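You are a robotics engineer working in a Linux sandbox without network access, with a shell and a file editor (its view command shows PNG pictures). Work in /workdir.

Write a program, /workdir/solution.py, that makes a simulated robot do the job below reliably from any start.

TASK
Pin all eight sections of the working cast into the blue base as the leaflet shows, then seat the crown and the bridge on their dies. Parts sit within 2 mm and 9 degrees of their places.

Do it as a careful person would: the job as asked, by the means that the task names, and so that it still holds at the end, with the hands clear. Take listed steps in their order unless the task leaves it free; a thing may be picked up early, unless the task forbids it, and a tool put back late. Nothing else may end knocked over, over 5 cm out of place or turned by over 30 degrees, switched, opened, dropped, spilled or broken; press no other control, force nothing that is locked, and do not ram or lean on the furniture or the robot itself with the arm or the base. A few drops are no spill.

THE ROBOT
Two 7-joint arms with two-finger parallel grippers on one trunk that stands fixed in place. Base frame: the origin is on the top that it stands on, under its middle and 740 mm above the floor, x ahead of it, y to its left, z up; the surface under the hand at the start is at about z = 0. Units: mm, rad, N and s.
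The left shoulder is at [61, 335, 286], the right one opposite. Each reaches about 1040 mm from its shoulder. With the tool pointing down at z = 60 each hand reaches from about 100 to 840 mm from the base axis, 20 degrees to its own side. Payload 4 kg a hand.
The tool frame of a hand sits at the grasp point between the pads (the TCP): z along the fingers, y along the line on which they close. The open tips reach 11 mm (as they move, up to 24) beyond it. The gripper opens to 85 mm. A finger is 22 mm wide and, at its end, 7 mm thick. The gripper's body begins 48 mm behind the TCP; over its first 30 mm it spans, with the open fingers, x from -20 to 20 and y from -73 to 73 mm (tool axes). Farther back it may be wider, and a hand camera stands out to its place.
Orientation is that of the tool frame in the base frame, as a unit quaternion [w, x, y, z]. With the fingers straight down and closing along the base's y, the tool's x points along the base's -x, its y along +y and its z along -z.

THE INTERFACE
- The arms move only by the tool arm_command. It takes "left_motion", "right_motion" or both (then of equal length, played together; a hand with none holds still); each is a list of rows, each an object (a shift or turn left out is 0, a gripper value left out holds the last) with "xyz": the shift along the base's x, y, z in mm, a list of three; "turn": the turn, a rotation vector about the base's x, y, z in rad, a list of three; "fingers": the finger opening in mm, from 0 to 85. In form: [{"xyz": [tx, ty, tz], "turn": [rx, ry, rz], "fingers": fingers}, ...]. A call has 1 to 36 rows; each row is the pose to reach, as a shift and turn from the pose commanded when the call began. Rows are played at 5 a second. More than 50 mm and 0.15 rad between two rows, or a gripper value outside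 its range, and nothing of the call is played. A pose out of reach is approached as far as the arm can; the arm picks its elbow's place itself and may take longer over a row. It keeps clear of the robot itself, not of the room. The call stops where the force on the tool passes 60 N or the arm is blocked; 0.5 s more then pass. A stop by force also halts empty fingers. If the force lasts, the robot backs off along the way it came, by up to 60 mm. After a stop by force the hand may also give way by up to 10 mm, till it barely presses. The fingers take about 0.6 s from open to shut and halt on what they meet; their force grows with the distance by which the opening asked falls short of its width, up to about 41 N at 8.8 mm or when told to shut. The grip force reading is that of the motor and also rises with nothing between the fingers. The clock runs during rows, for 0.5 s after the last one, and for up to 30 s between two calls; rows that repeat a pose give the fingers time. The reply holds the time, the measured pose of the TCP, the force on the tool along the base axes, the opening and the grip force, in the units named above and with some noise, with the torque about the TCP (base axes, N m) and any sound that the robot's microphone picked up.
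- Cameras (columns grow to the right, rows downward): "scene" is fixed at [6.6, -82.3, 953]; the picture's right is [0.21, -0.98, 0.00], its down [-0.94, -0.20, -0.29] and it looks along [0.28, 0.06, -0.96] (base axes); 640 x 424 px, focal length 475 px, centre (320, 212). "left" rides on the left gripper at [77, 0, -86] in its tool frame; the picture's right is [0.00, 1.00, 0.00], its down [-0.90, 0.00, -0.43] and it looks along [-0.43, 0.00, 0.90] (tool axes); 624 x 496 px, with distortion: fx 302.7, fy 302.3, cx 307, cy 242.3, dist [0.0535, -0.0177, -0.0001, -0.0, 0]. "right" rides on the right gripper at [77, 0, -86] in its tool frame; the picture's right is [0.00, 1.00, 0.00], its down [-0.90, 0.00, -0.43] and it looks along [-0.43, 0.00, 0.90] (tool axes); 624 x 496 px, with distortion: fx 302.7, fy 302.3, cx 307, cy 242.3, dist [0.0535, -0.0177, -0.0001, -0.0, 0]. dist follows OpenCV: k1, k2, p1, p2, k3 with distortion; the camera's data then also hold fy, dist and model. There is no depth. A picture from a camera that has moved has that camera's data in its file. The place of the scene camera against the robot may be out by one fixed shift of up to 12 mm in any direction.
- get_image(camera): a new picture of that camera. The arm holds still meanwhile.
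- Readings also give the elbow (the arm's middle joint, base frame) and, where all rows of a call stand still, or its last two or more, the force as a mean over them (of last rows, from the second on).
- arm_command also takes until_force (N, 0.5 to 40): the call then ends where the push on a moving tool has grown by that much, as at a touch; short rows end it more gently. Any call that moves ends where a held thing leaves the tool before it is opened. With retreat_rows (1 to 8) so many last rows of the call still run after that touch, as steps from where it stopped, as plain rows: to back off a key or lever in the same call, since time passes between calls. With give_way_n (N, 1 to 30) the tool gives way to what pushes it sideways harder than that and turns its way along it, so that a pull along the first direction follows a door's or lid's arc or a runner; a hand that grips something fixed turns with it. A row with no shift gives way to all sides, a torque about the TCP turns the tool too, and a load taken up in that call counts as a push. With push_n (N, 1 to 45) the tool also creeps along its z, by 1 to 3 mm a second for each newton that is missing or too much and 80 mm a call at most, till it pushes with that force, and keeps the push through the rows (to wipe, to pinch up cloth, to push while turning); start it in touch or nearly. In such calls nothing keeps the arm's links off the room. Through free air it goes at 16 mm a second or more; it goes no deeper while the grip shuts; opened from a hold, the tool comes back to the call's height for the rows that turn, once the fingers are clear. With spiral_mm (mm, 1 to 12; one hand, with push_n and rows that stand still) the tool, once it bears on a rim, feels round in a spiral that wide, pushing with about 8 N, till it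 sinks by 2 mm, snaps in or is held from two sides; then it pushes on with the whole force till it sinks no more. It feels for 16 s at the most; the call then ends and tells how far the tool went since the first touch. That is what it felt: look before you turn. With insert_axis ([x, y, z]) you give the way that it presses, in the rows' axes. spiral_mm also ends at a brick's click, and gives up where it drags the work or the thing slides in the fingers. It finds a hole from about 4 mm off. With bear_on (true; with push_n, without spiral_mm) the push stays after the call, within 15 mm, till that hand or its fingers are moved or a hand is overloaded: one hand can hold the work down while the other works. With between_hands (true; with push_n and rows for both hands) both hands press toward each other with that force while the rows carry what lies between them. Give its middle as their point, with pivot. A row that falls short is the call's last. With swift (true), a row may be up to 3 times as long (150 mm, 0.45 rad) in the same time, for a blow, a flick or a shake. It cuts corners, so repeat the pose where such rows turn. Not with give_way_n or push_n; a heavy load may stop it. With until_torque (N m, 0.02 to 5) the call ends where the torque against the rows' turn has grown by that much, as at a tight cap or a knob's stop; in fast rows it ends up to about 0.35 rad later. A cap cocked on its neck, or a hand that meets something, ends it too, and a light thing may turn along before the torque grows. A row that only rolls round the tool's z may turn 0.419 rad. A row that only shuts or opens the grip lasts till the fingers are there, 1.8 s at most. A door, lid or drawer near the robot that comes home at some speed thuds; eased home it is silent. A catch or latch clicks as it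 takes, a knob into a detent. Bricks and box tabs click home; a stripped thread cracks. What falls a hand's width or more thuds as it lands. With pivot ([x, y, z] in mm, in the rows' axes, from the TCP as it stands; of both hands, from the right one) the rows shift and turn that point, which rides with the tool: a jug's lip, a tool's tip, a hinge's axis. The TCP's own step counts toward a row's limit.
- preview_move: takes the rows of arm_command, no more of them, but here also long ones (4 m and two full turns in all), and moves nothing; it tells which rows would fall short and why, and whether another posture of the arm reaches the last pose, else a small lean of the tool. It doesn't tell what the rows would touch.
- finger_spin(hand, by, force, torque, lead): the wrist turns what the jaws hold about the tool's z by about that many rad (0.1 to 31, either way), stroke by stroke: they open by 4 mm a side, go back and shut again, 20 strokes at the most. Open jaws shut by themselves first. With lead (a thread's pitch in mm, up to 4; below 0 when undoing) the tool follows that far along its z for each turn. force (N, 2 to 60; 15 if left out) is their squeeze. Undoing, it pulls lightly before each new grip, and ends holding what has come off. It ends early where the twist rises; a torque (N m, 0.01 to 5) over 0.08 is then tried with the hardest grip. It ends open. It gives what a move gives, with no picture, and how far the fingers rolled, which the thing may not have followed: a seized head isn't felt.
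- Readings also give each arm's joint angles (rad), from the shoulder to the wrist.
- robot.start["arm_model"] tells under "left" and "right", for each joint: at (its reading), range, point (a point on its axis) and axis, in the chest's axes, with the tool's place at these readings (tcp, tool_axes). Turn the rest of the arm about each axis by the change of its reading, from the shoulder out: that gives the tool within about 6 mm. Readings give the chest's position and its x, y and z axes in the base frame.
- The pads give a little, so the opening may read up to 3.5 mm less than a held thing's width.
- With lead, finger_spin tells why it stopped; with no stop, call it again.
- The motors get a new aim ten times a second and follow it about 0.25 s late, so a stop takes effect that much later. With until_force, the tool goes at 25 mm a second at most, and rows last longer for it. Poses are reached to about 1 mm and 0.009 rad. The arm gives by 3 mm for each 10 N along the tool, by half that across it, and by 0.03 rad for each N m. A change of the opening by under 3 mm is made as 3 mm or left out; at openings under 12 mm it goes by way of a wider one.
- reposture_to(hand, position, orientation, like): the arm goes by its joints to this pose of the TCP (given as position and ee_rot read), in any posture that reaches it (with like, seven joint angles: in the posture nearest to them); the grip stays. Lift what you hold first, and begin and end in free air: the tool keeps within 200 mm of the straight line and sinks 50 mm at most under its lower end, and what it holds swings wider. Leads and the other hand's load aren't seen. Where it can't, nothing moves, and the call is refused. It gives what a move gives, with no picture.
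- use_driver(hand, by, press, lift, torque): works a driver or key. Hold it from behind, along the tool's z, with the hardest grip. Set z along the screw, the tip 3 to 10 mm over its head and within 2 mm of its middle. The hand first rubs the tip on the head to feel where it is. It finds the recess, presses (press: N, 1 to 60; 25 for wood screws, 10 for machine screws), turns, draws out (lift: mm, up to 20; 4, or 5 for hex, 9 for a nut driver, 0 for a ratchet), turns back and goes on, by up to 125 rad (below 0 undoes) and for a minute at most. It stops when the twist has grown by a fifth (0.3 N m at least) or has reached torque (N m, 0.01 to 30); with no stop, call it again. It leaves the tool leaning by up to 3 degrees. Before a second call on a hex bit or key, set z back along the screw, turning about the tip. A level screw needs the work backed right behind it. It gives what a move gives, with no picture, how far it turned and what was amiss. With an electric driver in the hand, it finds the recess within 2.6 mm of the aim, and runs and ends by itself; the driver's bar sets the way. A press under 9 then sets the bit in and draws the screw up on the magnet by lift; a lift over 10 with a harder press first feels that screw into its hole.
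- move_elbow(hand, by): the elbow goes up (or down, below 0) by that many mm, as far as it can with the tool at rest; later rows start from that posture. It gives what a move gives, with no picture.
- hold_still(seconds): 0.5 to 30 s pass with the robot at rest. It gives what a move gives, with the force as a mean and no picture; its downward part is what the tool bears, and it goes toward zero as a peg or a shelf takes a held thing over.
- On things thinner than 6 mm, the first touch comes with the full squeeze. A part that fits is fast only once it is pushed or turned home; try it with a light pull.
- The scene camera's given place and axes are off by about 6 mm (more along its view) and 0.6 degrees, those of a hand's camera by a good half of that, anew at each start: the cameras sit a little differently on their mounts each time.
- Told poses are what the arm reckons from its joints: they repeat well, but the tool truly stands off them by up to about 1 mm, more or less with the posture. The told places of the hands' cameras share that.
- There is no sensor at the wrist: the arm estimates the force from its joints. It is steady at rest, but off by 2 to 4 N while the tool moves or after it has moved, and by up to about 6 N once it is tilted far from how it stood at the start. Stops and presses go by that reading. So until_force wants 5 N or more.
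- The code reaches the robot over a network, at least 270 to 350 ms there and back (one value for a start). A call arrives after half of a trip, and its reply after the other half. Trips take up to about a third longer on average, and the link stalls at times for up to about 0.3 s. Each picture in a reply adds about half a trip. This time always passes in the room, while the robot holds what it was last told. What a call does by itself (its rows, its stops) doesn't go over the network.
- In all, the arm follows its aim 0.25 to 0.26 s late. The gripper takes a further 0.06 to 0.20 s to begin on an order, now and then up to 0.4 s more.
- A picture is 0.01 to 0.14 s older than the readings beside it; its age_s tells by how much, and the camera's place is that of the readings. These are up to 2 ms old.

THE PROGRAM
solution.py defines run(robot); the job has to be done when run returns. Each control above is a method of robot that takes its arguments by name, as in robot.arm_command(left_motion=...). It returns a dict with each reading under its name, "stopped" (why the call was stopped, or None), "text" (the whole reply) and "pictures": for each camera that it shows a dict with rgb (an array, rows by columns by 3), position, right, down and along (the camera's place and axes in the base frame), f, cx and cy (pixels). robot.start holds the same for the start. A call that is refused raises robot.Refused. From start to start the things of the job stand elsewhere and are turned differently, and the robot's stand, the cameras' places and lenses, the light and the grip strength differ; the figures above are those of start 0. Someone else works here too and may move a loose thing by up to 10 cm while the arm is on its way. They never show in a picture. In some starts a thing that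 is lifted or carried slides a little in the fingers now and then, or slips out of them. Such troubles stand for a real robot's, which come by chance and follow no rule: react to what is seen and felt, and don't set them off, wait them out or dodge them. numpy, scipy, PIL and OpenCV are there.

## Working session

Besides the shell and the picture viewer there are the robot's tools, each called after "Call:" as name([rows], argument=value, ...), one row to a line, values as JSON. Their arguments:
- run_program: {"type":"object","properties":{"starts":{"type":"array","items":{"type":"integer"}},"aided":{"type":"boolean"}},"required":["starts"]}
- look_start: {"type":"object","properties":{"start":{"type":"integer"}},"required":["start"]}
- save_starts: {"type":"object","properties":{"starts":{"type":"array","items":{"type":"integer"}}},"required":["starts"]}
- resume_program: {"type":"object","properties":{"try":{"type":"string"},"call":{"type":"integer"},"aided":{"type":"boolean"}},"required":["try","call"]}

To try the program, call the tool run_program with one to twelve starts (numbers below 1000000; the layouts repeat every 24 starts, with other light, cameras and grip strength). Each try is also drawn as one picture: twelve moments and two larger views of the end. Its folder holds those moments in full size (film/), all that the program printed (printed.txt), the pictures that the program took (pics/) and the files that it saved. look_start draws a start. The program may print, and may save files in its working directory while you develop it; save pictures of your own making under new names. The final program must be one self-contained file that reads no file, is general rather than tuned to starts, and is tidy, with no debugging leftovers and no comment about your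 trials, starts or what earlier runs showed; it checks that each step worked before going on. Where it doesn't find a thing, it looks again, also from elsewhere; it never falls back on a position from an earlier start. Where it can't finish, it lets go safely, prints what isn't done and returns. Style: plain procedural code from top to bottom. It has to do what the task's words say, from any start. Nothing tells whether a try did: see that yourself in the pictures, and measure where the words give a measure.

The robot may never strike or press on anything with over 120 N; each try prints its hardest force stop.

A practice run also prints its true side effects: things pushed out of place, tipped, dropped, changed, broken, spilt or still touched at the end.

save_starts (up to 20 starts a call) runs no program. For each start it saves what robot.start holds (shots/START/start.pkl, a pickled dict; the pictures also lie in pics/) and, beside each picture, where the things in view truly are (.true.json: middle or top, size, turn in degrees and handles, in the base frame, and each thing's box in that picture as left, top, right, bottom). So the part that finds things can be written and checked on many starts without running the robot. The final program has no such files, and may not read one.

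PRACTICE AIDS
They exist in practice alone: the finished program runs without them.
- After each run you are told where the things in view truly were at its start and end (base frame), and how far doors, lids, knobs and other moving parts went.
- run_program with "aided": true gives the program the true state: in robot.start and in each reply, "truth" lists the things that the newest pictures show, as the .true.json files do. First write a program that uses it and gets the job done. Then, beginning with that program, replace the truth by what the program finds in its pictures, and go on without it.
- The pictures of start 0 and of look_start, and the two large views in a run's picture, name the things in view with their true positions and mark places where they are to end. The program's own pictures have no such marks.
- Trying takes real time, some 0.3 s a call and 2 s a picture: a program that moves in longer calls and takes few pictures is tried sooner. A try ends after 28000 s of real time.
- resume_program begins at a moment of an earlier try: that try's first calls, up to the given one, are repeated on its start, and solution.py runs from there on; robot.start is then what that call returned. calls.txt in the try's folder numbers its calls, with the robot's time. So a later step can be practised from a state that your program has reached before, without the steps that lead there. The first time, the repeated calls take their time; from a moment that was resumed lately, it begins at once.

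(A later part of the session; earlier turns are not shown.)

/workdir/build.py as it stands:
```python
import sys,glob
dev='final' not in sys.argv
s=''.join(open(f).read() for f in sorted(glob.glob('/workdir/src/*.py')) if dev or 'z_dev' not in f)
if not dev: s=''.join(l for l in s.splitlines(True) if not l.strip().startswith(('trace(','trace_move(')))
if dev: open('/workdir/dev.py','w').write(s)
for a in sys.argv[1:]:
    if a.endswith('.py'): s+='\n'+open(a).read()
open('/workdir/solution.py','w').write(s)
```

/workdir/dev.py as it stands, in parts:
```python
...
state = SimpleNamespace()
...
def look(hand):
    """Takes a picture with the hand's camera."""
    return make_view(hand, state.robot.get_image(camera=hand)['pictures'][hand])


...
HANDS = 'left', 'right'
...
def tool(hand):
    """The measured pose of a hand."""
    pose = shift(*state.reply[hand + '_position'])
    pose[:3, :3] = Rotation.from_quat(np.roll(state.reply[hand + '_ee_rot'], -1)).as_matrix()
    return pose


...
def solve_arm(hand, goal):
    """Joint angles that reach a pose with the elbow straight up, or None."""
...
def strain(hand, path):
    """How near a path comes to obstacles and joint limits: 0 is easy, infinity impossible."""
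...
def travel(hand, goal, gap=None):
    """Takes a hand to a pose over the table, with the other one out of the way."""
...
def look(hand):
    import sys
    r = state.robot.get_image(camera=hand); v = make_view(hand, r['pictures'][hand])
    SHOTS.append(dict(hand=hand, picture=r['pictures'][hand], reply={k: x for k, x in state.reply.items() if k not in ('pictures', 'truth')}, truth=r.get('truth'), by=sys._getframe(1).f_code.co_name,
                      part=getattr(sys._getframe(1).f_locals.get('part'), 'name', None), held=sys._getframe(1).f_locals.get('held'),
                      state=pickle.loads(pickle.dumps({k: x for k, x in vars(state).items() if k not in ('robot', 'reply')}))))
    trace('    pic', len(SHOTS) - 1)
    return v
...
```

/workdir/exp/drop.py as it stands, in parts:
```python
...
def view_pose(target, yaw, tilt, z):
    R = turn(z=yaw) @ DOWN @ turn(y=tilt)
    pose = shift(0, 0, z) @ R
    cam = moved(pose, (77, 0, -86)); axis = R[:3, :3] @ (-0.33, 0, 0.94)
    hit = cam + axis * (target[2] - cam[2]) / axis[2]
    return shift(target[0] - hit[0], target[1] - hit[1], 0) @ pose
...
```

```bash
cd /workdir && for s in 0 32 20 39; do grep 'FELL\|crash\|left the tool' runs/018_start$s/log.txt | sed "s/{'name': '[^']*', //; s/'size[^]]*\], //; s/ section//; s/'//g" | cut -c1-190; echo; done; python - <<'E'
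import pickle,cv2,numpy as np
t=[]
for r in 0,32,20,39:
    S=[s for s in pickle.load(open(f'runs/018_start{r}/shots.pkl','rb')) if s.get('tag',[0])[0]=='near']
    seen=set()
    for s in S:
        if s['tag'][1] in seen: continue
        seen.add(s['tag'][1])
        x=cv2.resize(s['picture']['rgb'][140:290,227:387][::-1,::-1],None,fx=1.25,fy=1.25,interpolation=cv2.INTER_CUBIC); cv2.putText(x,f"{r} {s['tag'][1][:9]}",(3,16),0,.5,(255,0,0),1); t.append(x)
while len(t)%7: t.append(t[0]*0)
cv2.imwrite('v/a.png',np.vstack([np.hstack(t[i:i+7]) for i in range(0,len(t),7)])[:,:,::-1])
E
```

```text
  99.2 FELL toothless [ 253. -222.    0.] centre: [186.0, -249.0, 7.0], yaw: -71.0, tilt: 90, foot_top_z: [0.0, 15.0]}
 162.5 FELL green die [222.  35.   0.] centre: [207.0, -9.0, 6.0], yaw: 83.0, tilt: 90, foot_top_z: [-1.0, 12.0]}
 215.4     mv l [ 230.9 -118.3  230.9] [-0.4  0.3  0.9] F [1.0, -0.5, -0.6] gap 85.3 0.0  [heard: crash]
 215.4 FELL three-tooth [ 239. -112.    0.] centre: [8294.0, 8497.0, -60737.0], yaw: -34.0, tilt: 72, foot_top_z: [-60759.0, -60716.0]}
 239.4 FELL bridge [ 245. -158.    0.] centre: [250.0, -164.0, 4.0], yaw: -177.0, tilt: 176, foot_top_z: [-1.0, 10.0]}
 290.9 FELL incisor [206. -19.   0.] centre: [93.0, 43.0, 11.0], yaw: 119.0, tilt: 104, foot_top_z: [-7.0, 28.0]}
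 346.5 FELL red die [ 264. -108.    0.] centre: [245.0, -134.0, 70.0], yaw: 145.0, tilt: 115, foot_top_z: [57.0, 84.0]}
 406.4 FELL crown [236.  71.   0.] centre: [342.0, -109.0, 4.0], yaw: -55.0, tilt: 180, foot_top_z: [0.0, 8.0]}
 456.1 FELL two-molar [ 305. -262.    0.] centre: [258.0, -255.0, 26.0], yaw: 180.0, tilt: 101, foot_top_z: [16.0, 36.0]}
 507.6 FELL single molar [212.  28.   0.] centre: [215.0, 35.0, 8.0], yaw: 98.0, tilt: 101, foot_top_z: [-2.0, 18.0]}
 587.3 FELL blue die [240. -91.   0.] centre: [105.0, -201.0, 4.0], yaw: -88.0, tilt: 90, foot_top_z: [-1.0, 9.0]}

 113.0 FELL crown [ 239. -113.    0.] centre: [239.0, -113.0, 22.0], yaw: -103.0, tilt: 0, foot_top_z: [18.0, 26.0]}
 159.4 FELL two-molar [ 273. -388.    0.] centre: [302.0, -268.0, 8.0], yaw: -72.0, tilt: 101, foot_top_z: [-2.0, 18.0]}
 199.6 FELL blue die [ 238. -227.    0.] centre: [249.0, -208.0, 69.0], yaw: -44.0, tilt: 90, foot_top_z: [62.0, 77.0]}
 245.4 FELL green die [ 198. -106.    0.] centre: [219.0, -146.0, 5.0], yaw: -44.0, tilt: 90, foot_top_z: [-1.0, 12.0]}
 299.2 FELL incisor [ 209. -178.    0.] centre: [92.0, -75.0, 10.0], yaw: -160.0, tilt: 109, foot_top_z: [-8.0, 28.0]}

 133.2 FELL blue die [285. 364.   0.] centre: [285.0, 396.0, 22.0], yaw: 44.0, tilt: 90, foot_top_z: [17.0, 27.0]}
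 180.2 FELL toothless [174.  58.   0.] centre: [179.0, 51.0, 25.0], yaw: -164.0, tilt: 90, foot_top_z: [18.0, 33.0]}
 242.8 FELL crown [290. 311.   0.] centre: [286.0, 307.0, 22.0], yaw: -100.0, tilt: 0, foot_top_z: [18.0, 26.0]}
 288.5 FELL three-tooth [224. 191.   0.] centre: [238.0, 109.0, 12.0], yaw: 43.0, tilt: 90, foot_top_z: [-4.0, 28.0]}
 339.8 FELL two-molar [206.  19.   0.] centre: [204.0, 19.0, 35.0], yaw: -76.0, tilt: 0, foot_top_z: [18.0, 52.0]}
 393.0 FELL bridge [219. 146.   0.] centre: [289.0, 118.0, 4.0], yaw: 119.0, tilt: 0, foot_top_z: [0.0, 9.0]}
 488.4     mv l [251.4 355.4  62.6] [-0.3 -0.4 -0.1] F [-0.6, -1.6, -1.2] gap 16.0 0.1 stopped in row 3 (left hand): the held thing left the tool; the commanded pose is now the measured one 
 495.3 FELL incisor [250. 346.   0.] centre: [251.0, 365.0, 26.0], yaw: -76.0, tilt: 0, foot_top_z: [7.0, 44.0]}

 113.2 FELL three-tooth [ 266. -337.    0.] centre: [145.0, -235.0, 8.0], yaw: -160.0, tilt: 90, foot_top_z: [0.0, 16.0]}
 144.0 FELL crown [ 192. -145.    0.] centre: [187.0, -150.0, 4.0], yaw: 152.0, tilt: 0, foot_top_z: [0.0, 8.0]}
 196.1 FELL incisor [ 162. -141.    0.] centre: [137.0, -202.0, 11.0], yaw: 12.0, tilt: 104, foot_top_z: [-7.0, 28.0]}
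 248.4     mv l [ 289.8 -337.1   56.6] [0.3 0.4 1. ] F [-1.1, -0.8, 2.4] gap 9.9 5.0 stopped in row 1 (left hand): the held thing left the tool; the commanded pose is now the measured one 
 259.7 FELL bridge [ 246. -240.    0.] centre: [208.0, -257.0, 4.0], yaw: 114.0, tilt: 176, foot_top_z: [-1.0, 10.0]}
 310.0 FELL blue die [ 206. -152.    0.] centre: [190.0, -173.0, 4.0], yaw: -180.0, tilt: 90, foot_top_z: [-1.0, 9.0]}
 363.4 FELL toothless [ 256. -278.    0.] centre: [225.0, -261.0, 4.0], yaw: -177.0, tilt: 90, foot_top_z: [-1.0, 9.0]}
 412.4 FELL two-molar [ 285. -296.    0.] centre: [334.0, -238.0, 7.0], yaw: 114.0, tilt: 90, foot_top_z: [0.0, 15.0]}
 467.1 FELL red die [ 255. -178.    0.] centre: [259.0, -212.0, 69.0], yaw: -176.0, tilt: 90, foot_top_z: [62.0, 77.0]}
```

View /workdir/v/a.png

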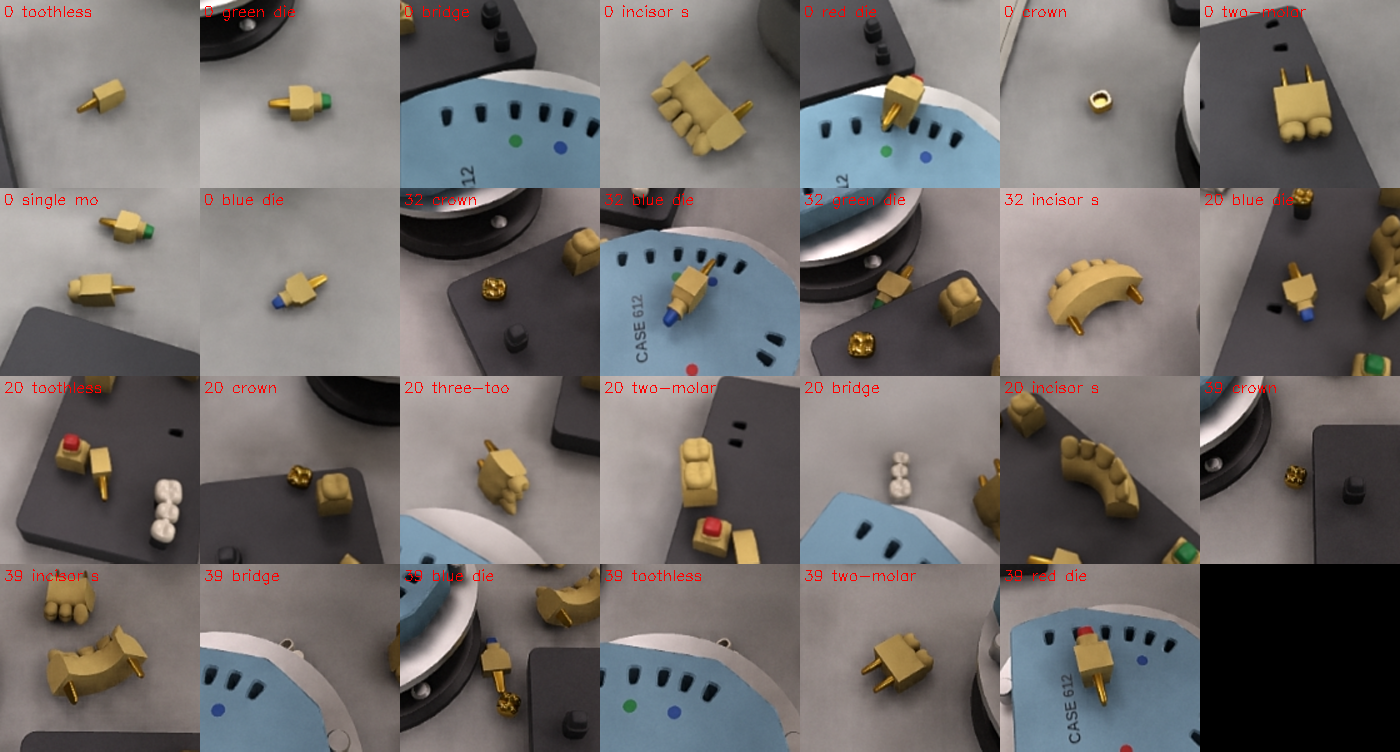

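```bash
cd /workdir && grep -B6 -A3 'left the tool' runs/018_start39/log.txt runs/018_start20/log.txt -h | cut -c1-140; grep -h -A16 '===== bridge' runs/015_start{25,37,34,32}/log.txt | grep 'gap 1[0-4]\|gap 9' | cut -c1-110; tail -3 runs/015_start32/calls.txt; cat > mkresume.py <<'E'
import pickle,sys,base64
S=pickle.load(open(f'runs/{sys.argv[1]}/shots.pkl','rb')); st=S[int(sys.argv[2])]['state']
open('exp/resume.py','w').write(f"""import base64
def resume(robot):
    vars(state).update(pickle.loads(base64.b64decode({base64.b64encode(pickle.dumps(st))!r})))
    state.robot=robot; state.reply=robot.start
    if 'left_position' not in state.reply: state.reply=robot.hold_still(seconds=0.5)
    state.aim={{h:tool(h) for h in HANDS}}
""")
E
python mkresume.py 015_start32 -1; sed -n '2,7p' exp/drop.py > exp/seated.py; cat >> exp/seated.py <<'E'
def _run(robot):
    resume(robot); hand='left'
    c = state.place['base'][:3, 3] + (0, 0, 10)
    for tilt, z in (-0.7, 112), (-0.25, 112), (0.3, 112), (-0.6, 170):
        poses = [view_pose(c, yaw, tilt, z) for yaw in np.radians(np.arange(0, 360, 40))]
        poses = sorted((p for p in poses if strain(hand, [p]) < 1.2), key=lambda p: solve_arm(hand, p)[6])
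        for p in poses[::1 + (tilt > 0 or z > 150)]:
            if travel(hand, p, gap=85):
                look(hand); SHOTS[-1]['tag'] = 'base'
E
python build.py exp/resume.py exp/seated.py
```

```text
 240.3     mv l [ 289.8 -338.   155. ] [ 0.3 -0.2  0.1] F [-0.5, -2.1, 0.8] gap 20.3 0.1  
 241.8     mv l [ 289.2 -337.5   90.9] [-0.3  0.3 -0. ] F [-0.2, -0.2, 0.9] gap 20.3 0.1  
 241.8     pic 31
 241.8 holder [-0.27 -0.05  0.66] 0.05 1.0
 245.0     mv l [ 289.6 -337.3   55. ] [ 0.1  0.2 -0.6] F [-0.7, -1.1, 1.8] gap 20.3 0.0  
 246.3     mv l [ 289.7 -337.3   55.1] [ 0.2  0.2 -0.5] F [-0.7, -1.2, 1.8] gap 13.6 0.2  
 248.4     mv l [ 289.8 -337.1   56.6] [0.3 0.4 1. ] F [-1.1, -0.8, 2.4] gap 9.9 5.0 stopped in row 1 (left hand): the held thing left the t
 248.4     pic 32
 250.6     mv l [ 289.5 -337.    72.7] [0.  0.5 1.1] F [-0.3, -1.6, 0.1] gap 9.9 5.3  
 250.6     pic 33
--
 479.9     pic 63
 479.9 holder [ 0.29 -0.3   0.07] -0.07 0.98
 483.1     mv l [251.3 355.7  46.7] [-0.4 -0.1 -0. ] F [-0.8, -1.2, -1.1] gap 28.5 0.1  
 484.3     mv l [251.6 355.9  47.1] [-0.1  0.1  0.4] F [0.2, -0.3, -0.5] gap 21.5 0.5  
 485.8     mv l [251.3 356.7  47.7] [-0.4  0.9  1. ] F [-0.6, 0.0, 2.4] gap 18.0 17.4  
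 485.8     pic 64
 488.4     mv l [251.4 355.4  62.6] [-0.3 -0.4 -0.1] F [-0.6, -1.6, -1.2] gap 16.0 0.1 stopped in row 3 (left hand): the held thing left the
 488.4     pic 65
 490.6     mv l [250.  345.9 134.3] [ 0.3 -0.1  0.3] F [-0.6, -1.1, 0.2] gap 16.0 0.1  
 492.1     mv l [249.8 345.9 134.2] [ 0.  -0.1  0.1] F [-0.7, -1.0, 0.1] gap 40.0 0.2  
 360.0     mv r [105.   53.8  53.9] [-0.   0.4 -0.3] F [0.6, -1.5, 0.0] gap 14.1 0.0  
 361.3     mv r [105.1  53.8  53.9] [ 0.1  0.4 -0.3] F [0.8, -1.5, 0.0] gap 12.0 19.6  
 363.7     mv r [105.2  53.3  70.2] [ 0.2 -0.1  0. ] F [1.5, -0.5, -0.9] gap 12.0 19.1  
 506.5     mv l [ 217.3 -357.7   56.3] [ 0.  -0.   0.4] F [-0.9, -0.9, 1.8] gap 14.0 0.1  
 507.7     mv l [ 217.3 -357.7   56.3] [ 0.  -0.   0.4] F [-0.6, -1.1, 1.8] gap 10.0 6.1  
 510.0     mv l [ 217.1 -358.2   71.9] [-0.2 -0.5 -0. ] F [1.0, 0.9, -0.1] gap 10.0 5.7  
 474.1     mv l [ 205.3 -388.    55.3] [-0.3  0.1 -0.2] F [0.4, 0.1, 0.1] gap 13.6 0.0  
 476.2     mv l [ 206.  -388.4   56.6] [ 0.4 -0.3  1.1] F [0.4, 1.3, 1.8] gap 9.9 4.8 stopped in row 1 (left h
 478.4     mv l [ 205.6 -388.    72.6] [0.  0.1 1.1] F [0.8, 2.0, -0.7] gap 9.9 4.4  
 364.2     mv l [ 260.5 -307.4   54. ] [-0.6  0.1 -0.6] F [1.3, 0.7, -0.9] gap 13.9 0.1  
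 365.4     mv l [ 260.8 -307.4   54.3] [-0.3  0.1 -0.3] F [1.5, 0.8, -0.9] gap 11.9 18.6  
 367.5     mv l [ 261.  -307.5   70.9] [-0.1  0.   0.3] F [1.3, 1.1, -1.4] gap 11.9 18.5  
254 415.1 s get_image
255 417.0 s arm_command
256 417.3 s get_image
```

Call:
resume_program(try="015_start32", call=255, aided=true)

```text
start 32: the program ran to its end; ended at 474 s after 34 calls; force stops 0; side effects: none; picture: runs/019_start32/film.png
truly, at the start (base frame, mm): green-tipped die middle [164.0, -23.0, 23.0], turned -73.0 degrees; incisor section middle [176.0, -73.0, 26.0], turned -73.0 degrees; single molar section middle [194.0, -122.0, 24.0], turned -73.0 degrees; blue-tipped die middle [216.0, -30.0, 23.0], turned -73.0 degrees; metal crown middle [234.0, -87.0, 32.0], turned -73.0 degrees; zirconia bridge middle [262.0, -308.0, 32.0], turned -114.0 degrees; toothless section middle [241.0, -355.0, 20.0], turned -114.0 degrees; three-tooth section middle [219.0, -402.0, 26.0], turned -114.0 degrees; red-tipped die middle [297.0, -347.0, 23.0], turned -114.0 degrees; two-molar section middle [272.0, -401.0, 24.0], turned -114.0 degrees; die hardener bottle middle [562.0, -540.0, 55.0], turned -96.0 degrees; dowel pins box middle [542.0, -670.0, 25.0], turned -87.0 degrees; leaflet middle [466.0, -237.0, 133.0], turned -87.0 degrees; die holder middle [263.0, -364.0, 17.0], turned -114.0 degrees; die holder middle [202.0, -65.0, 17.0], turned -73.0 degrees
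truly, at the end (base frame, mm): green-tipped die middle [251.0, -230.0, 67.0], turned -10.0 degrees; incisor section middle [221.0, -204.0, 70.0], turned -83.0 degrees; single molar section middle [263.0, -169.0, 68.0], turned -177.0 degrees; blue-tipped die middle [234.0, -224.0, 67.0], turned -28.0 degrees; metal crown middle [251.0, -171.0, 82.0], turned -170.0 degrees; zirconia bridge middle [244.0, -228.0, 82.0], turned -19.0 degrees; toothless section middle [242.0, -228.0, 64.0], turned -18.0 degrees; three-tooth section middle [234.0, -176.0, 70.0], turned -150.0 degrees; red-tipped die middle [251.0, -170.0, 67.0], turned -170.0 degrees; two-molar section middle [269.0, -232.0, 68.0], turned -3.0 degrees; die holder middle [202.0, -66.0, 17.0], turned -73.0 degrees; die holder middle [262.0, -364.0, 17.0], turned -114.0 degrees; leaflet middle [466.0, -237.0, 133.0], turned -87.0 degrees; dowel pins box middle [542.0, -670.0, 25.0], turned -87.0 degrees
```

```bash
cd /workdir && ls && wc -l src/*.py && cat build.py && cat src/a_geometry.py src/b_things.py
```

```text
ba0.py
ba1.py
ba2.py
ba3.py
ba4.pkl
ba4.py
base_fit.pkl
base_rect.pkl
build.py
dev.py
dots0.pkl
e1.py
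e2.py
e3.py
e4.py
e5.py
e6.py
e7.py
edge0.py
exp
h0.py
h1.py
hviews.pkl
layouts.pkl
lib0.py
lib1.py
lib2.py
mkresume.py
mksurvey.py
model0.py
mont.py
pics
runs
sheet.py
shots
slots.py
solution.py
src
start0
survey.pkl
t1.py
t2.py
t3.py
t4.py
t5.py
t6.py
t7.py
t8.py
t9.py
v
vh.py
vh2.py
vis0.py
   61 src/a_geometry.py
   72 src/b_things.py
  311 src/c_vision.py
  226 src/d_motion.py
  172 src/e_job.py
   29 src/z_dev.py
  871 total
import sys,glob
dev='final' not in sys.argv
s=''.join(open(f).read() for f in sorted(glob.glob('/workdir/src/*.py')) if dev or 'z_dev' not in f)
if not dev: s=''.join(l for l in s.splitlines(True) if not l.strip().startswith(('trace(','trace_move(')))
if dev: open('/workdir/dev.py','w').write(s)
for a in sys.argv[1:]:
    if a.endswith('.py'): s+='\n'+open(a).read()
open('/workdir/solution.py','w').write(s)
"""Pins the eight sections of a working cast into its base, then seats bridge and crown.

Lengths are in mm and angles in rad. A pose is a 4 x 4 matrix; without a word
on its frame it is given in the robot's base frame.
"""
from types import SimpleNamespace

import cv2
import numpy as np
from scipy.optimize import least_squares
from scipy.spatial.transform import Rotation

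state = SimpleNamespace()


# ---------------------------------------------------------------- poses

def shift(x=0.0, y=0.0, z=0.0):
    pose = np.eye(4)
    pose[:3, 3] = x, y, z
    return pose


def turn(x=0.0, y=0.0, z=0.0):
    """The pose that turns by the rotation vector (x, y, z)."""
    pose = np.eye(4)
    pose[:3, :3] = cv2.Rodrigues(np.array([x, y, z], float))[0]
    return pose


def nudge(six):
    return shift(*six[:3]) @ turn(*six[3:])


def level(x, y, z, yaw):
    return shift(x, y, z) @ turn(z=yaw)


def inverse(pose):
    return np.linalg.inv(pose)


def moved(pose, points):
    return np.asarray(points, float) @ pose[:3, :3].T + pose[:3, 3]


def rotation_vector(pose):
    return Rotation.from_matrix(pose[:3, :3]).as_rotvec()


def yaw_of(pose):
    return np.arctan2(pose[1, 0], pose[0, 0])


def wrapped(angle):
    return (angle + np.pi) % (2 * np.pi) - np.pi


def distance(one, other):
    return np.linalg.norm(one[:3, 3] - other[:3, 3])


# ---------------------------------------------------------------- the things
# The base's frame lies on its top, midway between the red and the green dot, with
# the front teeth toward -y. A holder's frame lies on the table under its middle.
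# A part's frame lies under its block, midway between its pins, with x along the
# arch and the cheek side toward -y.

BASE_TOP = 62.0
HOLDER_TOP = 18.0
BASE_RIM = np.array([(40, 37), (45, 9), (30.5, -31), (9.5, -46),
                     (-9.5, -46), (-30.5, -31), (-45, 9), (-40, 37)], np.float32)
DOTS = np.array([(-19.03, 0, 0), (19.03, 0, 0), (14.37, -13.84, 0)])
# Pin holes along the arch: x, y and the direction of the cheek side in degrees.
HOLES = np.array([(-31.14, 9.68, -176.5), (-30.05, -2.04, -169.8), (-27.56, -11.78, -161.2),
                  (-19.33, -26.52, -140.0), (-13.12, -32.19, -124.4), (19.43, -26.52, -40.0),
                  (24.32, -19.40, -27.7), (27.66, -11.78, -18.8), (30.15, -2.04, -10.2),
                  (31.24, 9.68, -3.5), (31.88, 21.42, -3.1)])
LEAFLET_LEAN = 0.49


def make_part(name, holder, slot, holes, size, width, grip=(0, 0), cap=False, hemmed=False):
    """One part: its slot in a holder, its seat in the base and how it is gripped.

    A cap sits on dies instead of having pins. A hemmed part goes in between two
    neighbours, which stop the fingers before it is home.
    """
    ends = HOLES[list(holes)]
    outward = np.radians(ends[:, 2])
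    pins = ends[:, :2] - 0.15 * np.c_[np.cos(outward), np.sin(outward)] - (0.05, 0)
    chord = pins[-1] - pins[0]
    yaw = np.arctan2(chord[1], chord[0]) if len(holes) > 1 else outward[0] + np.pi / 2
    return SimpleNamespace(name=name, holder=holder, holes=holes, size=size, width=width,
                           grip=grip, cap=cap, hemmed=hemmed,
                           slot=shift(*slot, HOLDER_TOP - 5.5 * cap),
                           seat=level(*pins.mean(0), 0, yaw))


# In the order of the leaflet's steps: large sections, small sections, restorations.
PARTS = [
    make_part('two-molar section', 'right holder', (30, 24), (9, 10), (23, 15, 23), 14.7),
    make_part('single molar section', 'left holder', (52, -24), (0,), (11, 15, 23), 14.7),
    make_part('three-tooth section', 'right holder', (52, -24), (2, 3), (28, 17, 26), 15.7, (0, -1)),
    make_part('incisor section', 'left holder', (0, -24), (4, 5), (49, 24, 26), 18.9, (0, -5.5)),
    make_part('blue die', 'left holder', (-30, 24), (6,), (9, 15, 21), 14.7, (6.5, 0)),
    make_part('toothless section', 'right holder', (0, -24), (7,), (8, 15, 15), 14.7, (4.3, 0)),
    make_part('green die', 'left holder', (-52, -24), (8,), (12, 15, 21), 14.7, hemmed=True),
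    make_part('red die', 'right holder', (-30, 24), (1,), (12, 15, 21), 14.7, hemmed=True),
    make_part('bridge', 'right holder', (-52, -24), (6, 8), (29, 13, 24.5), 12.0, cap=True),
    make_part('crown', 'left holder', (30, 24), (1,), (11, 11, 23.5), 11.5, cap=True),
]


def box(middle, size):
    corners = np.array([(x, y, z) for x in (-1, 1) for y in (-1, 1) for z in (-1, 1)])
    return middle + corners * np.array(size) / 2


def bounds(part):
    """The corners of a box round the part, without its pins."""
    return box((0, part.grip[1] / 2, part.size[2] / 2), part.size)


def holder_shape():
    """The holder's plate as the corners of a convex body."""
    arc = np.radians(np.arange(0, 91, 22.5))
    rings = []
    for inset, z in (1.0, 0), (0, 1.0), (0, HOLDER_TOP - 1.2), (1.2, HOLDER_TOP):
        corner = (65, 36) + (6 - inset) * np.c_[np.cos(arc), np.sin(arc)]
        for signs in (1, 1), (-1, 1), (1, -1), (-1, -1):
            rings.append(np.c_[corner * signs, np.full(len(arc), z)])
    return np.vstack(rings)
```

```bash
cd /workdir && cat src/c_vision.py
```

```text
# ---------------------------------------------------------------- pictures

def look(hand):
    """Takes a picture with the hand's camera."""
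    return make_view(hand, state.robot.get_image(camera=hand)['pictures'][hand])


def make_view(hand, picture):
    mount = shift(*picture['position'])
    axes = np.array([picture['right'], picture['down'], picture['along']]).T
    mount[:3, :3] = Rotation.from_matrix(axes).as_matrix()
    view = SimpleNamespace(
        hand=hand, rgb=picture['rgb'].astype(np.float32), tool=tool(hand), mount=mount,
        camera=mount @ nudge(state.camera_fix.get(hand, np.zeros(6))), dist=picture['dist'],
        focal=np.array([picture['f'], picture['fy']]), centre=np.array([picture['cx'], picture['cy']]))
    view.shade = shades(view.rgb)
    view.free = np.ones(view.rgb.shape[:2], np.float32)
    for body in finger_shapes(finger_gap(hand)):
        hull = cv2.convexHull(project(view, moved(view.tool, body)).astype(np.int32))
        cv2.fillConvexPoly(view.free, hull, 0)
    view.free = cv2.erode(view.free, np.ones((7, 7) if hand in state.camera_fix else (21, 21)))
    return view


def finger_shapes(gap):
    """Convex bodies, in the tool's frame, that cover the gripper as its camera sees it."""
    bodies = [box((0, 0, -62), (42, 150, 26))]
    for side in 1, -1:
        tip = box((0, side * (gap / 2 + 3.7), tip_reach(gap) - 19), (22, 7.4, 38))
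        link = box((0, side * (gap / 2 + 10), tip_reach(gap) - 24), (15, 10, 34))
        knuckle = box((0, side * (gap / 4 + 32), -45), (38, 52, 40))
        bodies += [tip, np.vstack([link, knuckle])]
    return bodies


def tip_reach(gap):
    """How far the fingertips stand beyond the tool's centre point."""
    return np.sqrt(57.2 ** 2 - (gap / 2 - 5.5) ** 2) - 33.2


def project(view, points, camera=None):
    """The pixels at which points show."""
    seen = moved(inverse(view.camera if camera is None else camera), points)
    flat = seen[..., :2] / np.maximum(seen[..., 2:], 1)
    square = np.minimum((flat ** 2).sum(-1, keepdims=True), 3)
    return flat * (1 + view.dist[0] * square + view.dist[1] * square ** 2) * view.focal + view.centre


def sample(image, pixels):
    pixels = np.asarray(pixels, np.float32)
    flat = pixels.reshape(len(pixels), -1, 2)
    values = cv2.remap(image, flat[..., 0], flat[..., 1], cv2.INTER_LINEAR)
    return values.reshape(pixels.shape[:-1] + image.shape[2:])


def shades(rgb):
    """Maps from 0 to 1 of the shades that matter, judged against the light grey table."""
    logs = np.log(cv2.GaussianBlur(rgb, (0, 0), 0.7) + 12)
    light = logs.mean(2)
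    bright = light > np.percentile(light, 70)
    warm = logs[..., 0] - logs[..., 2]
    warm -= np.median(warm[bright])
    light -= np.median(light[bright])
    spot = cv2.morphologyEx(light, cv2.MORPH_BLACKHAT, np.ones((9, 9)))
    return {'blue': np.clip((-warm - 0.08) / 0.2, 0, 1) * (light > -0.9),
            'yellow': np.clip((warm - 0.2) / 0.4, 0, 1),
            'dark': np.clip((-light - 0.35) / 0.4, 0, 1),
            'spot': np.clip(spot / 0.4, 0, 1)}


# ---------------------------------------------------------------- finding things roughly
# A pattern is a list of layers. A layer names a shade and a height, and holds points
# of the thing's own frame with weights: above zero where the shade should show.

def lattice(half_x, half_y, step=2.0):
    return np.mgrid[-half_x:half_x + 0.1:step, -half_y:half_y + 0.1:step].reshape(2, -1).T


def layer(shade, z, points, inside, weight=1.0):
    return shade, z, points, weight * np.where(inside, 1 / inside.sum(), -1 / (~inside).sum())


def base_pattern():
    points = lattice(56, 56)
    points = points[np.hypot(*points.T) < 57]
    depth = np.array([cv2.pointPolygonTest(BASE_RIM, tuple(p), True) for p in points])
    top = points[depth > 3]
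    marks = np.vstack([HOLES[:, :2], DOTS[:, :2]])
    spots = (np.abs(top[:, None] - marks) <= 2).all(2).any(1)
    return [layer('blue', BASE_TOP - 5, points, depth > 0), layer('spot', BASE_TOP, top, spots, 0.7)]


def holder_pattern(name):
    points = lattice(85, 55)
    top = (np.abs(points) < (71, 42)).all(1)
    covered = yellow = np.zeros(len(points), bool)
    for part in waiting_in(name):
        under = (np.abs(points - part.slot[:2, 3]) <= np.array(part.size[:2]) / 2).all(1)
        covered, yellow = covered | under, yellow | (under & (part.name != 'bridge'))
    pattern = [layer('dark', HOLDER_TOP - 8, points[~covered], top[~covered])]
    if yellow.any():
        pattern.append(layer('yellow', HOLDER_TOP + 10, points[top], yellow[top]))
    return pattern


def waiting_in(holder):
    return [part for part in PARTS if part.holder == holder and part.name not in state.taken]


def leaflet_pattern():
    """Rows across the leaflet's sloping face, with the spans of its coloured pictures."""
    rows = [('blue', 240, [(-172, -90)]), ('blue', 205, [(-162, -100)]), ('blue', 115, [(-20, 24)]),
            ('blue', 98, [(-20, 18), (92, 170)]), ('blue', 68, [(110, 152)]),
            ('yellow', 72, [(-22, 24), (98, 110), (153, 166)]), ('yellow', 40, [(115, 146)]),
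            ('dark', 25, [(-28, 28)])]
    x = np.arange(-200.0, 201, 3)
    return [layer(shade, up * np.cos(LEAFLET_LEAN), np.c_[x, np.full(len(x), up * np.sin(LEAFLET_LEAN))],
                  np.any([(x >= a) & (x <= b) for a, b in spans], 0)) for shade, up, spans in rows]


def match(views, pattern, middle, radius, cell, yaws, avoid=()):
    """Slides and turns a pattern over the table. Gives the best score (1 at most) and pose."""
    pad = int(max(np.hypot(*points.T).max() for _, _, points, _ in pattern) / cell) + 2
    steps = np.arange(-int(radius / cell) - pad, int(radius / cell) + pad + 1) * cell
    grid = np.stack(np.meshgrid(middle[0] + steps, middle[1] + steps, [0], indexing='ij'), -1)[:, :, 0]
    maps = []
    for shade, z, _, _ in pattern:
        total = count = 0
        for view in views:
            pixels = project(view, grid + (0, 0, z))
            free = sample(view.free, pixels)
            total, count = total + free * (sample(view.shade[shade], pixels) - 0.5), count + free
        maps.append(cv2.GaussianBlur(total / np.maximum(count, 1), (0, 0), 0.8))
    places = grid[pad:-pad, pad:-pad, :2]
    barred = sum(9.0 * (np.linalg.norm(places - pose[:2, 3], axis=2) < 70) for pose in avoid)
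    best = -np.inf, None
    for yaw in yaws:
        score = -barred
        for image, (_, _, points, weights) in zip(maps, pattern):
            kernel = np.zeros((2 * pad + 1, 2 * pad + 1), np.float32)
            cells = pad + np.round(points @ turn(z=yaw)[:2, :2].T / cell).astype(int)
            np.add.at(kernel, tuple(cells.T), weights)
            score = score + cv2.matchTemplate(image, kernel, cv2.TM_CCORR)
        at = np.unravel_index(score.argmax(), score.shape)
        if score[at] > best[0]:
            best = score[at], level(*places[at], 0, yaw)
    return 2 * best[0] / sum(np.abs(weights).sum() for *_, weights in pattern), best[1]


def fan(pose, degrees, step=1.5):
    return yaw_of(pose) + np.radians(np.arange(-degrees, degrees + 0.01, step))


def search(views, pattern, doubt=9, avoid=()):
    """Looks for a pattern all over the table; its first guess of the turn may be doubt degrees out."""
    _, rough = match(views, pattern, (250, 0), 620, 5, np.radians(np.arange(0, 360, 6)), avoid)
    return match(views, pattern, rough[:2, 3], 15, 1.5, fan(rough, doubt))


# ---------------------------------------------------------------- measuring things

def hull_of(pixels):
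    """A convex outline: its corners' numbers and pixels, and its sides' normals and lengths."""
    order = cv2.convexHull(pixels.astype(np.float32), returnPoints=False)[:, 0]
    sides = np.roll(pixels[order], -1, 0) - pixels[order]
    lengths = np.linalg.norm(sides, axis=1) + 1e-9
    return order, pixels[order], sides[:, ::-1] * (1, -1) / lengths[:, None], lengths


def beyond(hull, pixels):
    """By how much pixels lie outside a convex outline."""
    _, corners, normals, lengths = hull
    real = lengths > 1e-3
    return (pixels @ normals[real].T - (corners * normals)[real].sum(1)).max(1)


def outline(view, pose, bodies, hiding=(), step=1.5):
    """Points on the visible outline of a thing made of convex bodies, and its normals in the picture."""
    hulls = [hull_of(project(view, moved(pose, body))) for body in bodies]
    covers = [hull_of(project(view, body)) for body in hiding]
    points, normals = [], []
    for body, hull in zip(bodies, hulls):
        order, _, outward, lengths = hull
        ends = np.cumsum(lengths)
        run = np.arange(step / 2, ends[-1], step)
        side = np.searchsorted(ends, run)
        rest = ((ends[side] - run) / lengths[side])[:, None]
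        on = body[order[side]] * rest + body[np.roll(order, -1)[side]] * (1 - rest)
        pixels, outward = project(view, moved(pose, on)), outward[side]
        shown = sample(view.free, pixels) > 0.99
        for other in hulls:
            if other is not hull:
                shown &= (beyond(other, pixels + 0.4 * outward) > 0) & (beyond(other, pixels + 2 * outward) > 0)
        for cover in covers:
            shown &= beyond(cover, pixels) > 2
        points.append(on[shown])
        normals.append(outward[shown])
    return np.vstack(points), np.vstack(normals)


def edges(image, pixels, normals, reach):
    """Where along each normal the image falls off most steeply, and by how much."""
    steps = np.arange(-reach - 1.5, reach + 1.51, 0.25)
    profile = sample(image, pixels[:, None] + normals[:, None] * steps[:, None])
    fall, steps = profile[:, :-6] - profile[:, 6:], steps[3:-3]
    peak = (fall * np.exp(-0.35 * (steps / reach) ** 2)).argmax(1)
    height = fall[np.arange(len(peak)), peak]
    weight = np.maximum(fall - 0.6 * height[:, None], 0) * (np.abs(steps - steps[peak, None]) <= 1.5)
    return (weight * steps).sum(1) / (weight.sum(1) + 1e-9), height


def fit_outline(view, image, contrast, bodies, pose, doubt, hiding=(), reaches=(6, 3, 2)):
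    """Moves a thing till its outline lies on the image's edges.

    doubt tells how far its pose may be out along and about its own axes. Gives the
    new pose and the share of the outline that then lies on an edge.
    """
    change, doubt = np.zeros(6), np.array(doubt, float)
    for reach in reaches:
        points, normals = outline(view, pose @ nudge(change * doubt), bodies, hiding)
        if len(points) < 12:
            return pose, 0.0
        pixels = project(view, moved(pose @ nudge(change * doubt), points))
        offsets, heights = edges(image, pixels, normals, reach)
        found, weights = pixels + normals * offsets[:, None], np.clip(heights / contrast - 1, 0, 1)

        def misses(change):
            return ((project(view, moved(pose @ nudge(change * doubt), points)) - found) * normals).sum(1)

        def residuals(change):
            miss = misses(change)
            return np.r_[weights * miss / np.hypot(1, miss / (0.3 * reach)), change]

        change = least_squares(residuals, change, max_nfev=12).x
    return pose @ nudge(change * doubt), np.mean((np.abs(misses(change)) < 0.8) & (weights > 0))


def stand_shape():
    """A convex body round the base, its stand and all that is to be pinned on it."""
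    around = np.radians(np.arange(0, 360, 20))
    rings = [np.c_[radius * np.cos(around), radius * np.sin(around) - 2, np.full(len(around), z)]
             for radius, z in ((60, -BASE_TOP), (60, -5), (48, 27))]
    return moved(state.place['base'], np.vstack(rings))


def fit_holder(view, name, pose, doubt=(5, 0.06)):
    """The holder's pose from the edge of its dark plate."""
    hiding = [moved(pose @ part.slot, bounds(part)) for part in waiting_in(name)] + [stand_shape()]
    grey = view.rgb.mean(2)
    return fit_outline(view, -grey, 0.07 * np.percentile(grey, 85), [holder_shape()], pose,
                       (doubt[0], doubt[0], 0.15, 1e-4, 1e-4, doubt[1]), hiding)


def base_marks(view, base):
    """The dots and open holes that show whole: their places on the base and their pixels."""
    filled = [hole for part in PARTS if part.name in state.seated for hole in part.holes]
    marks = list(DOTS) + [(x, y, -0.66) for n, (x, y, _) in enumerate(HOLES) if n not in filled]
    patch = np.stack(np.meshgrid(*[np.arange(-6, 6.1, 0.25)] * 2, [0]), -1)[:, :, 0]
    cool = view.rgb[..., 1:].mean(2)
    places, pixels = [], []
    for mark in marks:
        grid = project(view, moved(base, patch + mark))
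        values = sample(cool, grid)
        ink = np.clip((0.7 - values / max(np.percentile(values, 70), 1)) / 0.35, 0, 1)
        labels = cv2.connectedComponents((ink > 0).astype(np.uint8))[1]
        blob = (labels == labels[24, 24]) & (ink > 0)
        ring = (cv2.dilate(blob.astype(np.uint8), np.ones((7, 7))) > 0) & ~blob
        colours = sample(view.rgb, grid)[ring]
        if (8 < blob.sum() / 16 < 30 and sample(view.free, grid)[ring].min() > 0.99
                and np.mean(colours[:, 2] < 0.85 * colours[:, 0]) < 0.03):
            places.append(mark)
            pixels.append(np.average(grid[blob], 0, ink[blob]))
    return np.reshape(places, (-1, 3)), np.reshape(pixels, (-1, 2))


def fit_base(view):
    """The base's pose as this posture of the arm reckons it, and the number of marks seen."""
    base, doubt = state.place['base'], np.array([0.6, 0.6, 0.25, 1e-4, 1e-4, 0.003])
    places, pixels = base_marks(view, base)

    def residuals(change):
        return np.r_[(project(view, moved(base @ nudge(change * doubt), places)) - pixels).ravel() / 0.2, change]

    return base @ nudge(least_squares(residuals, np.zeros(6), loss='soft_l1').x * doubt), len(places)


def fit_camera(views):
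    """Finds how the camera sits on its mount, and the base's pose, from views of the base.

    Gives both and the typical miss in pixels, or None if too few marks showed.
    """
    base, marked = state.place['base'], []
    for view in views:
        _, seen = match([view], base_pattern(), base[:2, 3], 18, 1, fan(base, 3, 1))
        places, pixels = base_marks(view, seen @ shift(z=BASE_TOP))
        if len(places) >= 3:
            marked.append((view, places, pixels))
    if len(marked) < 3:
        return None
    doubt = np.r_[[5] * 3, [0.01] * 3, 10, 10, 0.2, 1e-4, 1e-4, 0.05, ([0.2] * 3 + [0.001] * 3) * len(marked)]

    def misses(change):
        fix, offset, *jitters = (change * doubt).reshape(-1, 6)
        return np.vstack([project(view, moved(base @ nudge(offset), places), view.mount @ nudge(fix + jitter))
                          - pixels for (view, places, pixels), jitter in zip(marked, jitters)]).ravel()

    change = least_squares(lambda c: np.r_[misses(c) / 0.15, c], np.zeros(len(doubt)), loss='soft_l1').x
    fix, offset = (change * doubt)[:12].reshape(2, 6)
    return fix, base @ nudge(offset), np.median(np.abs(misses(change)))
```

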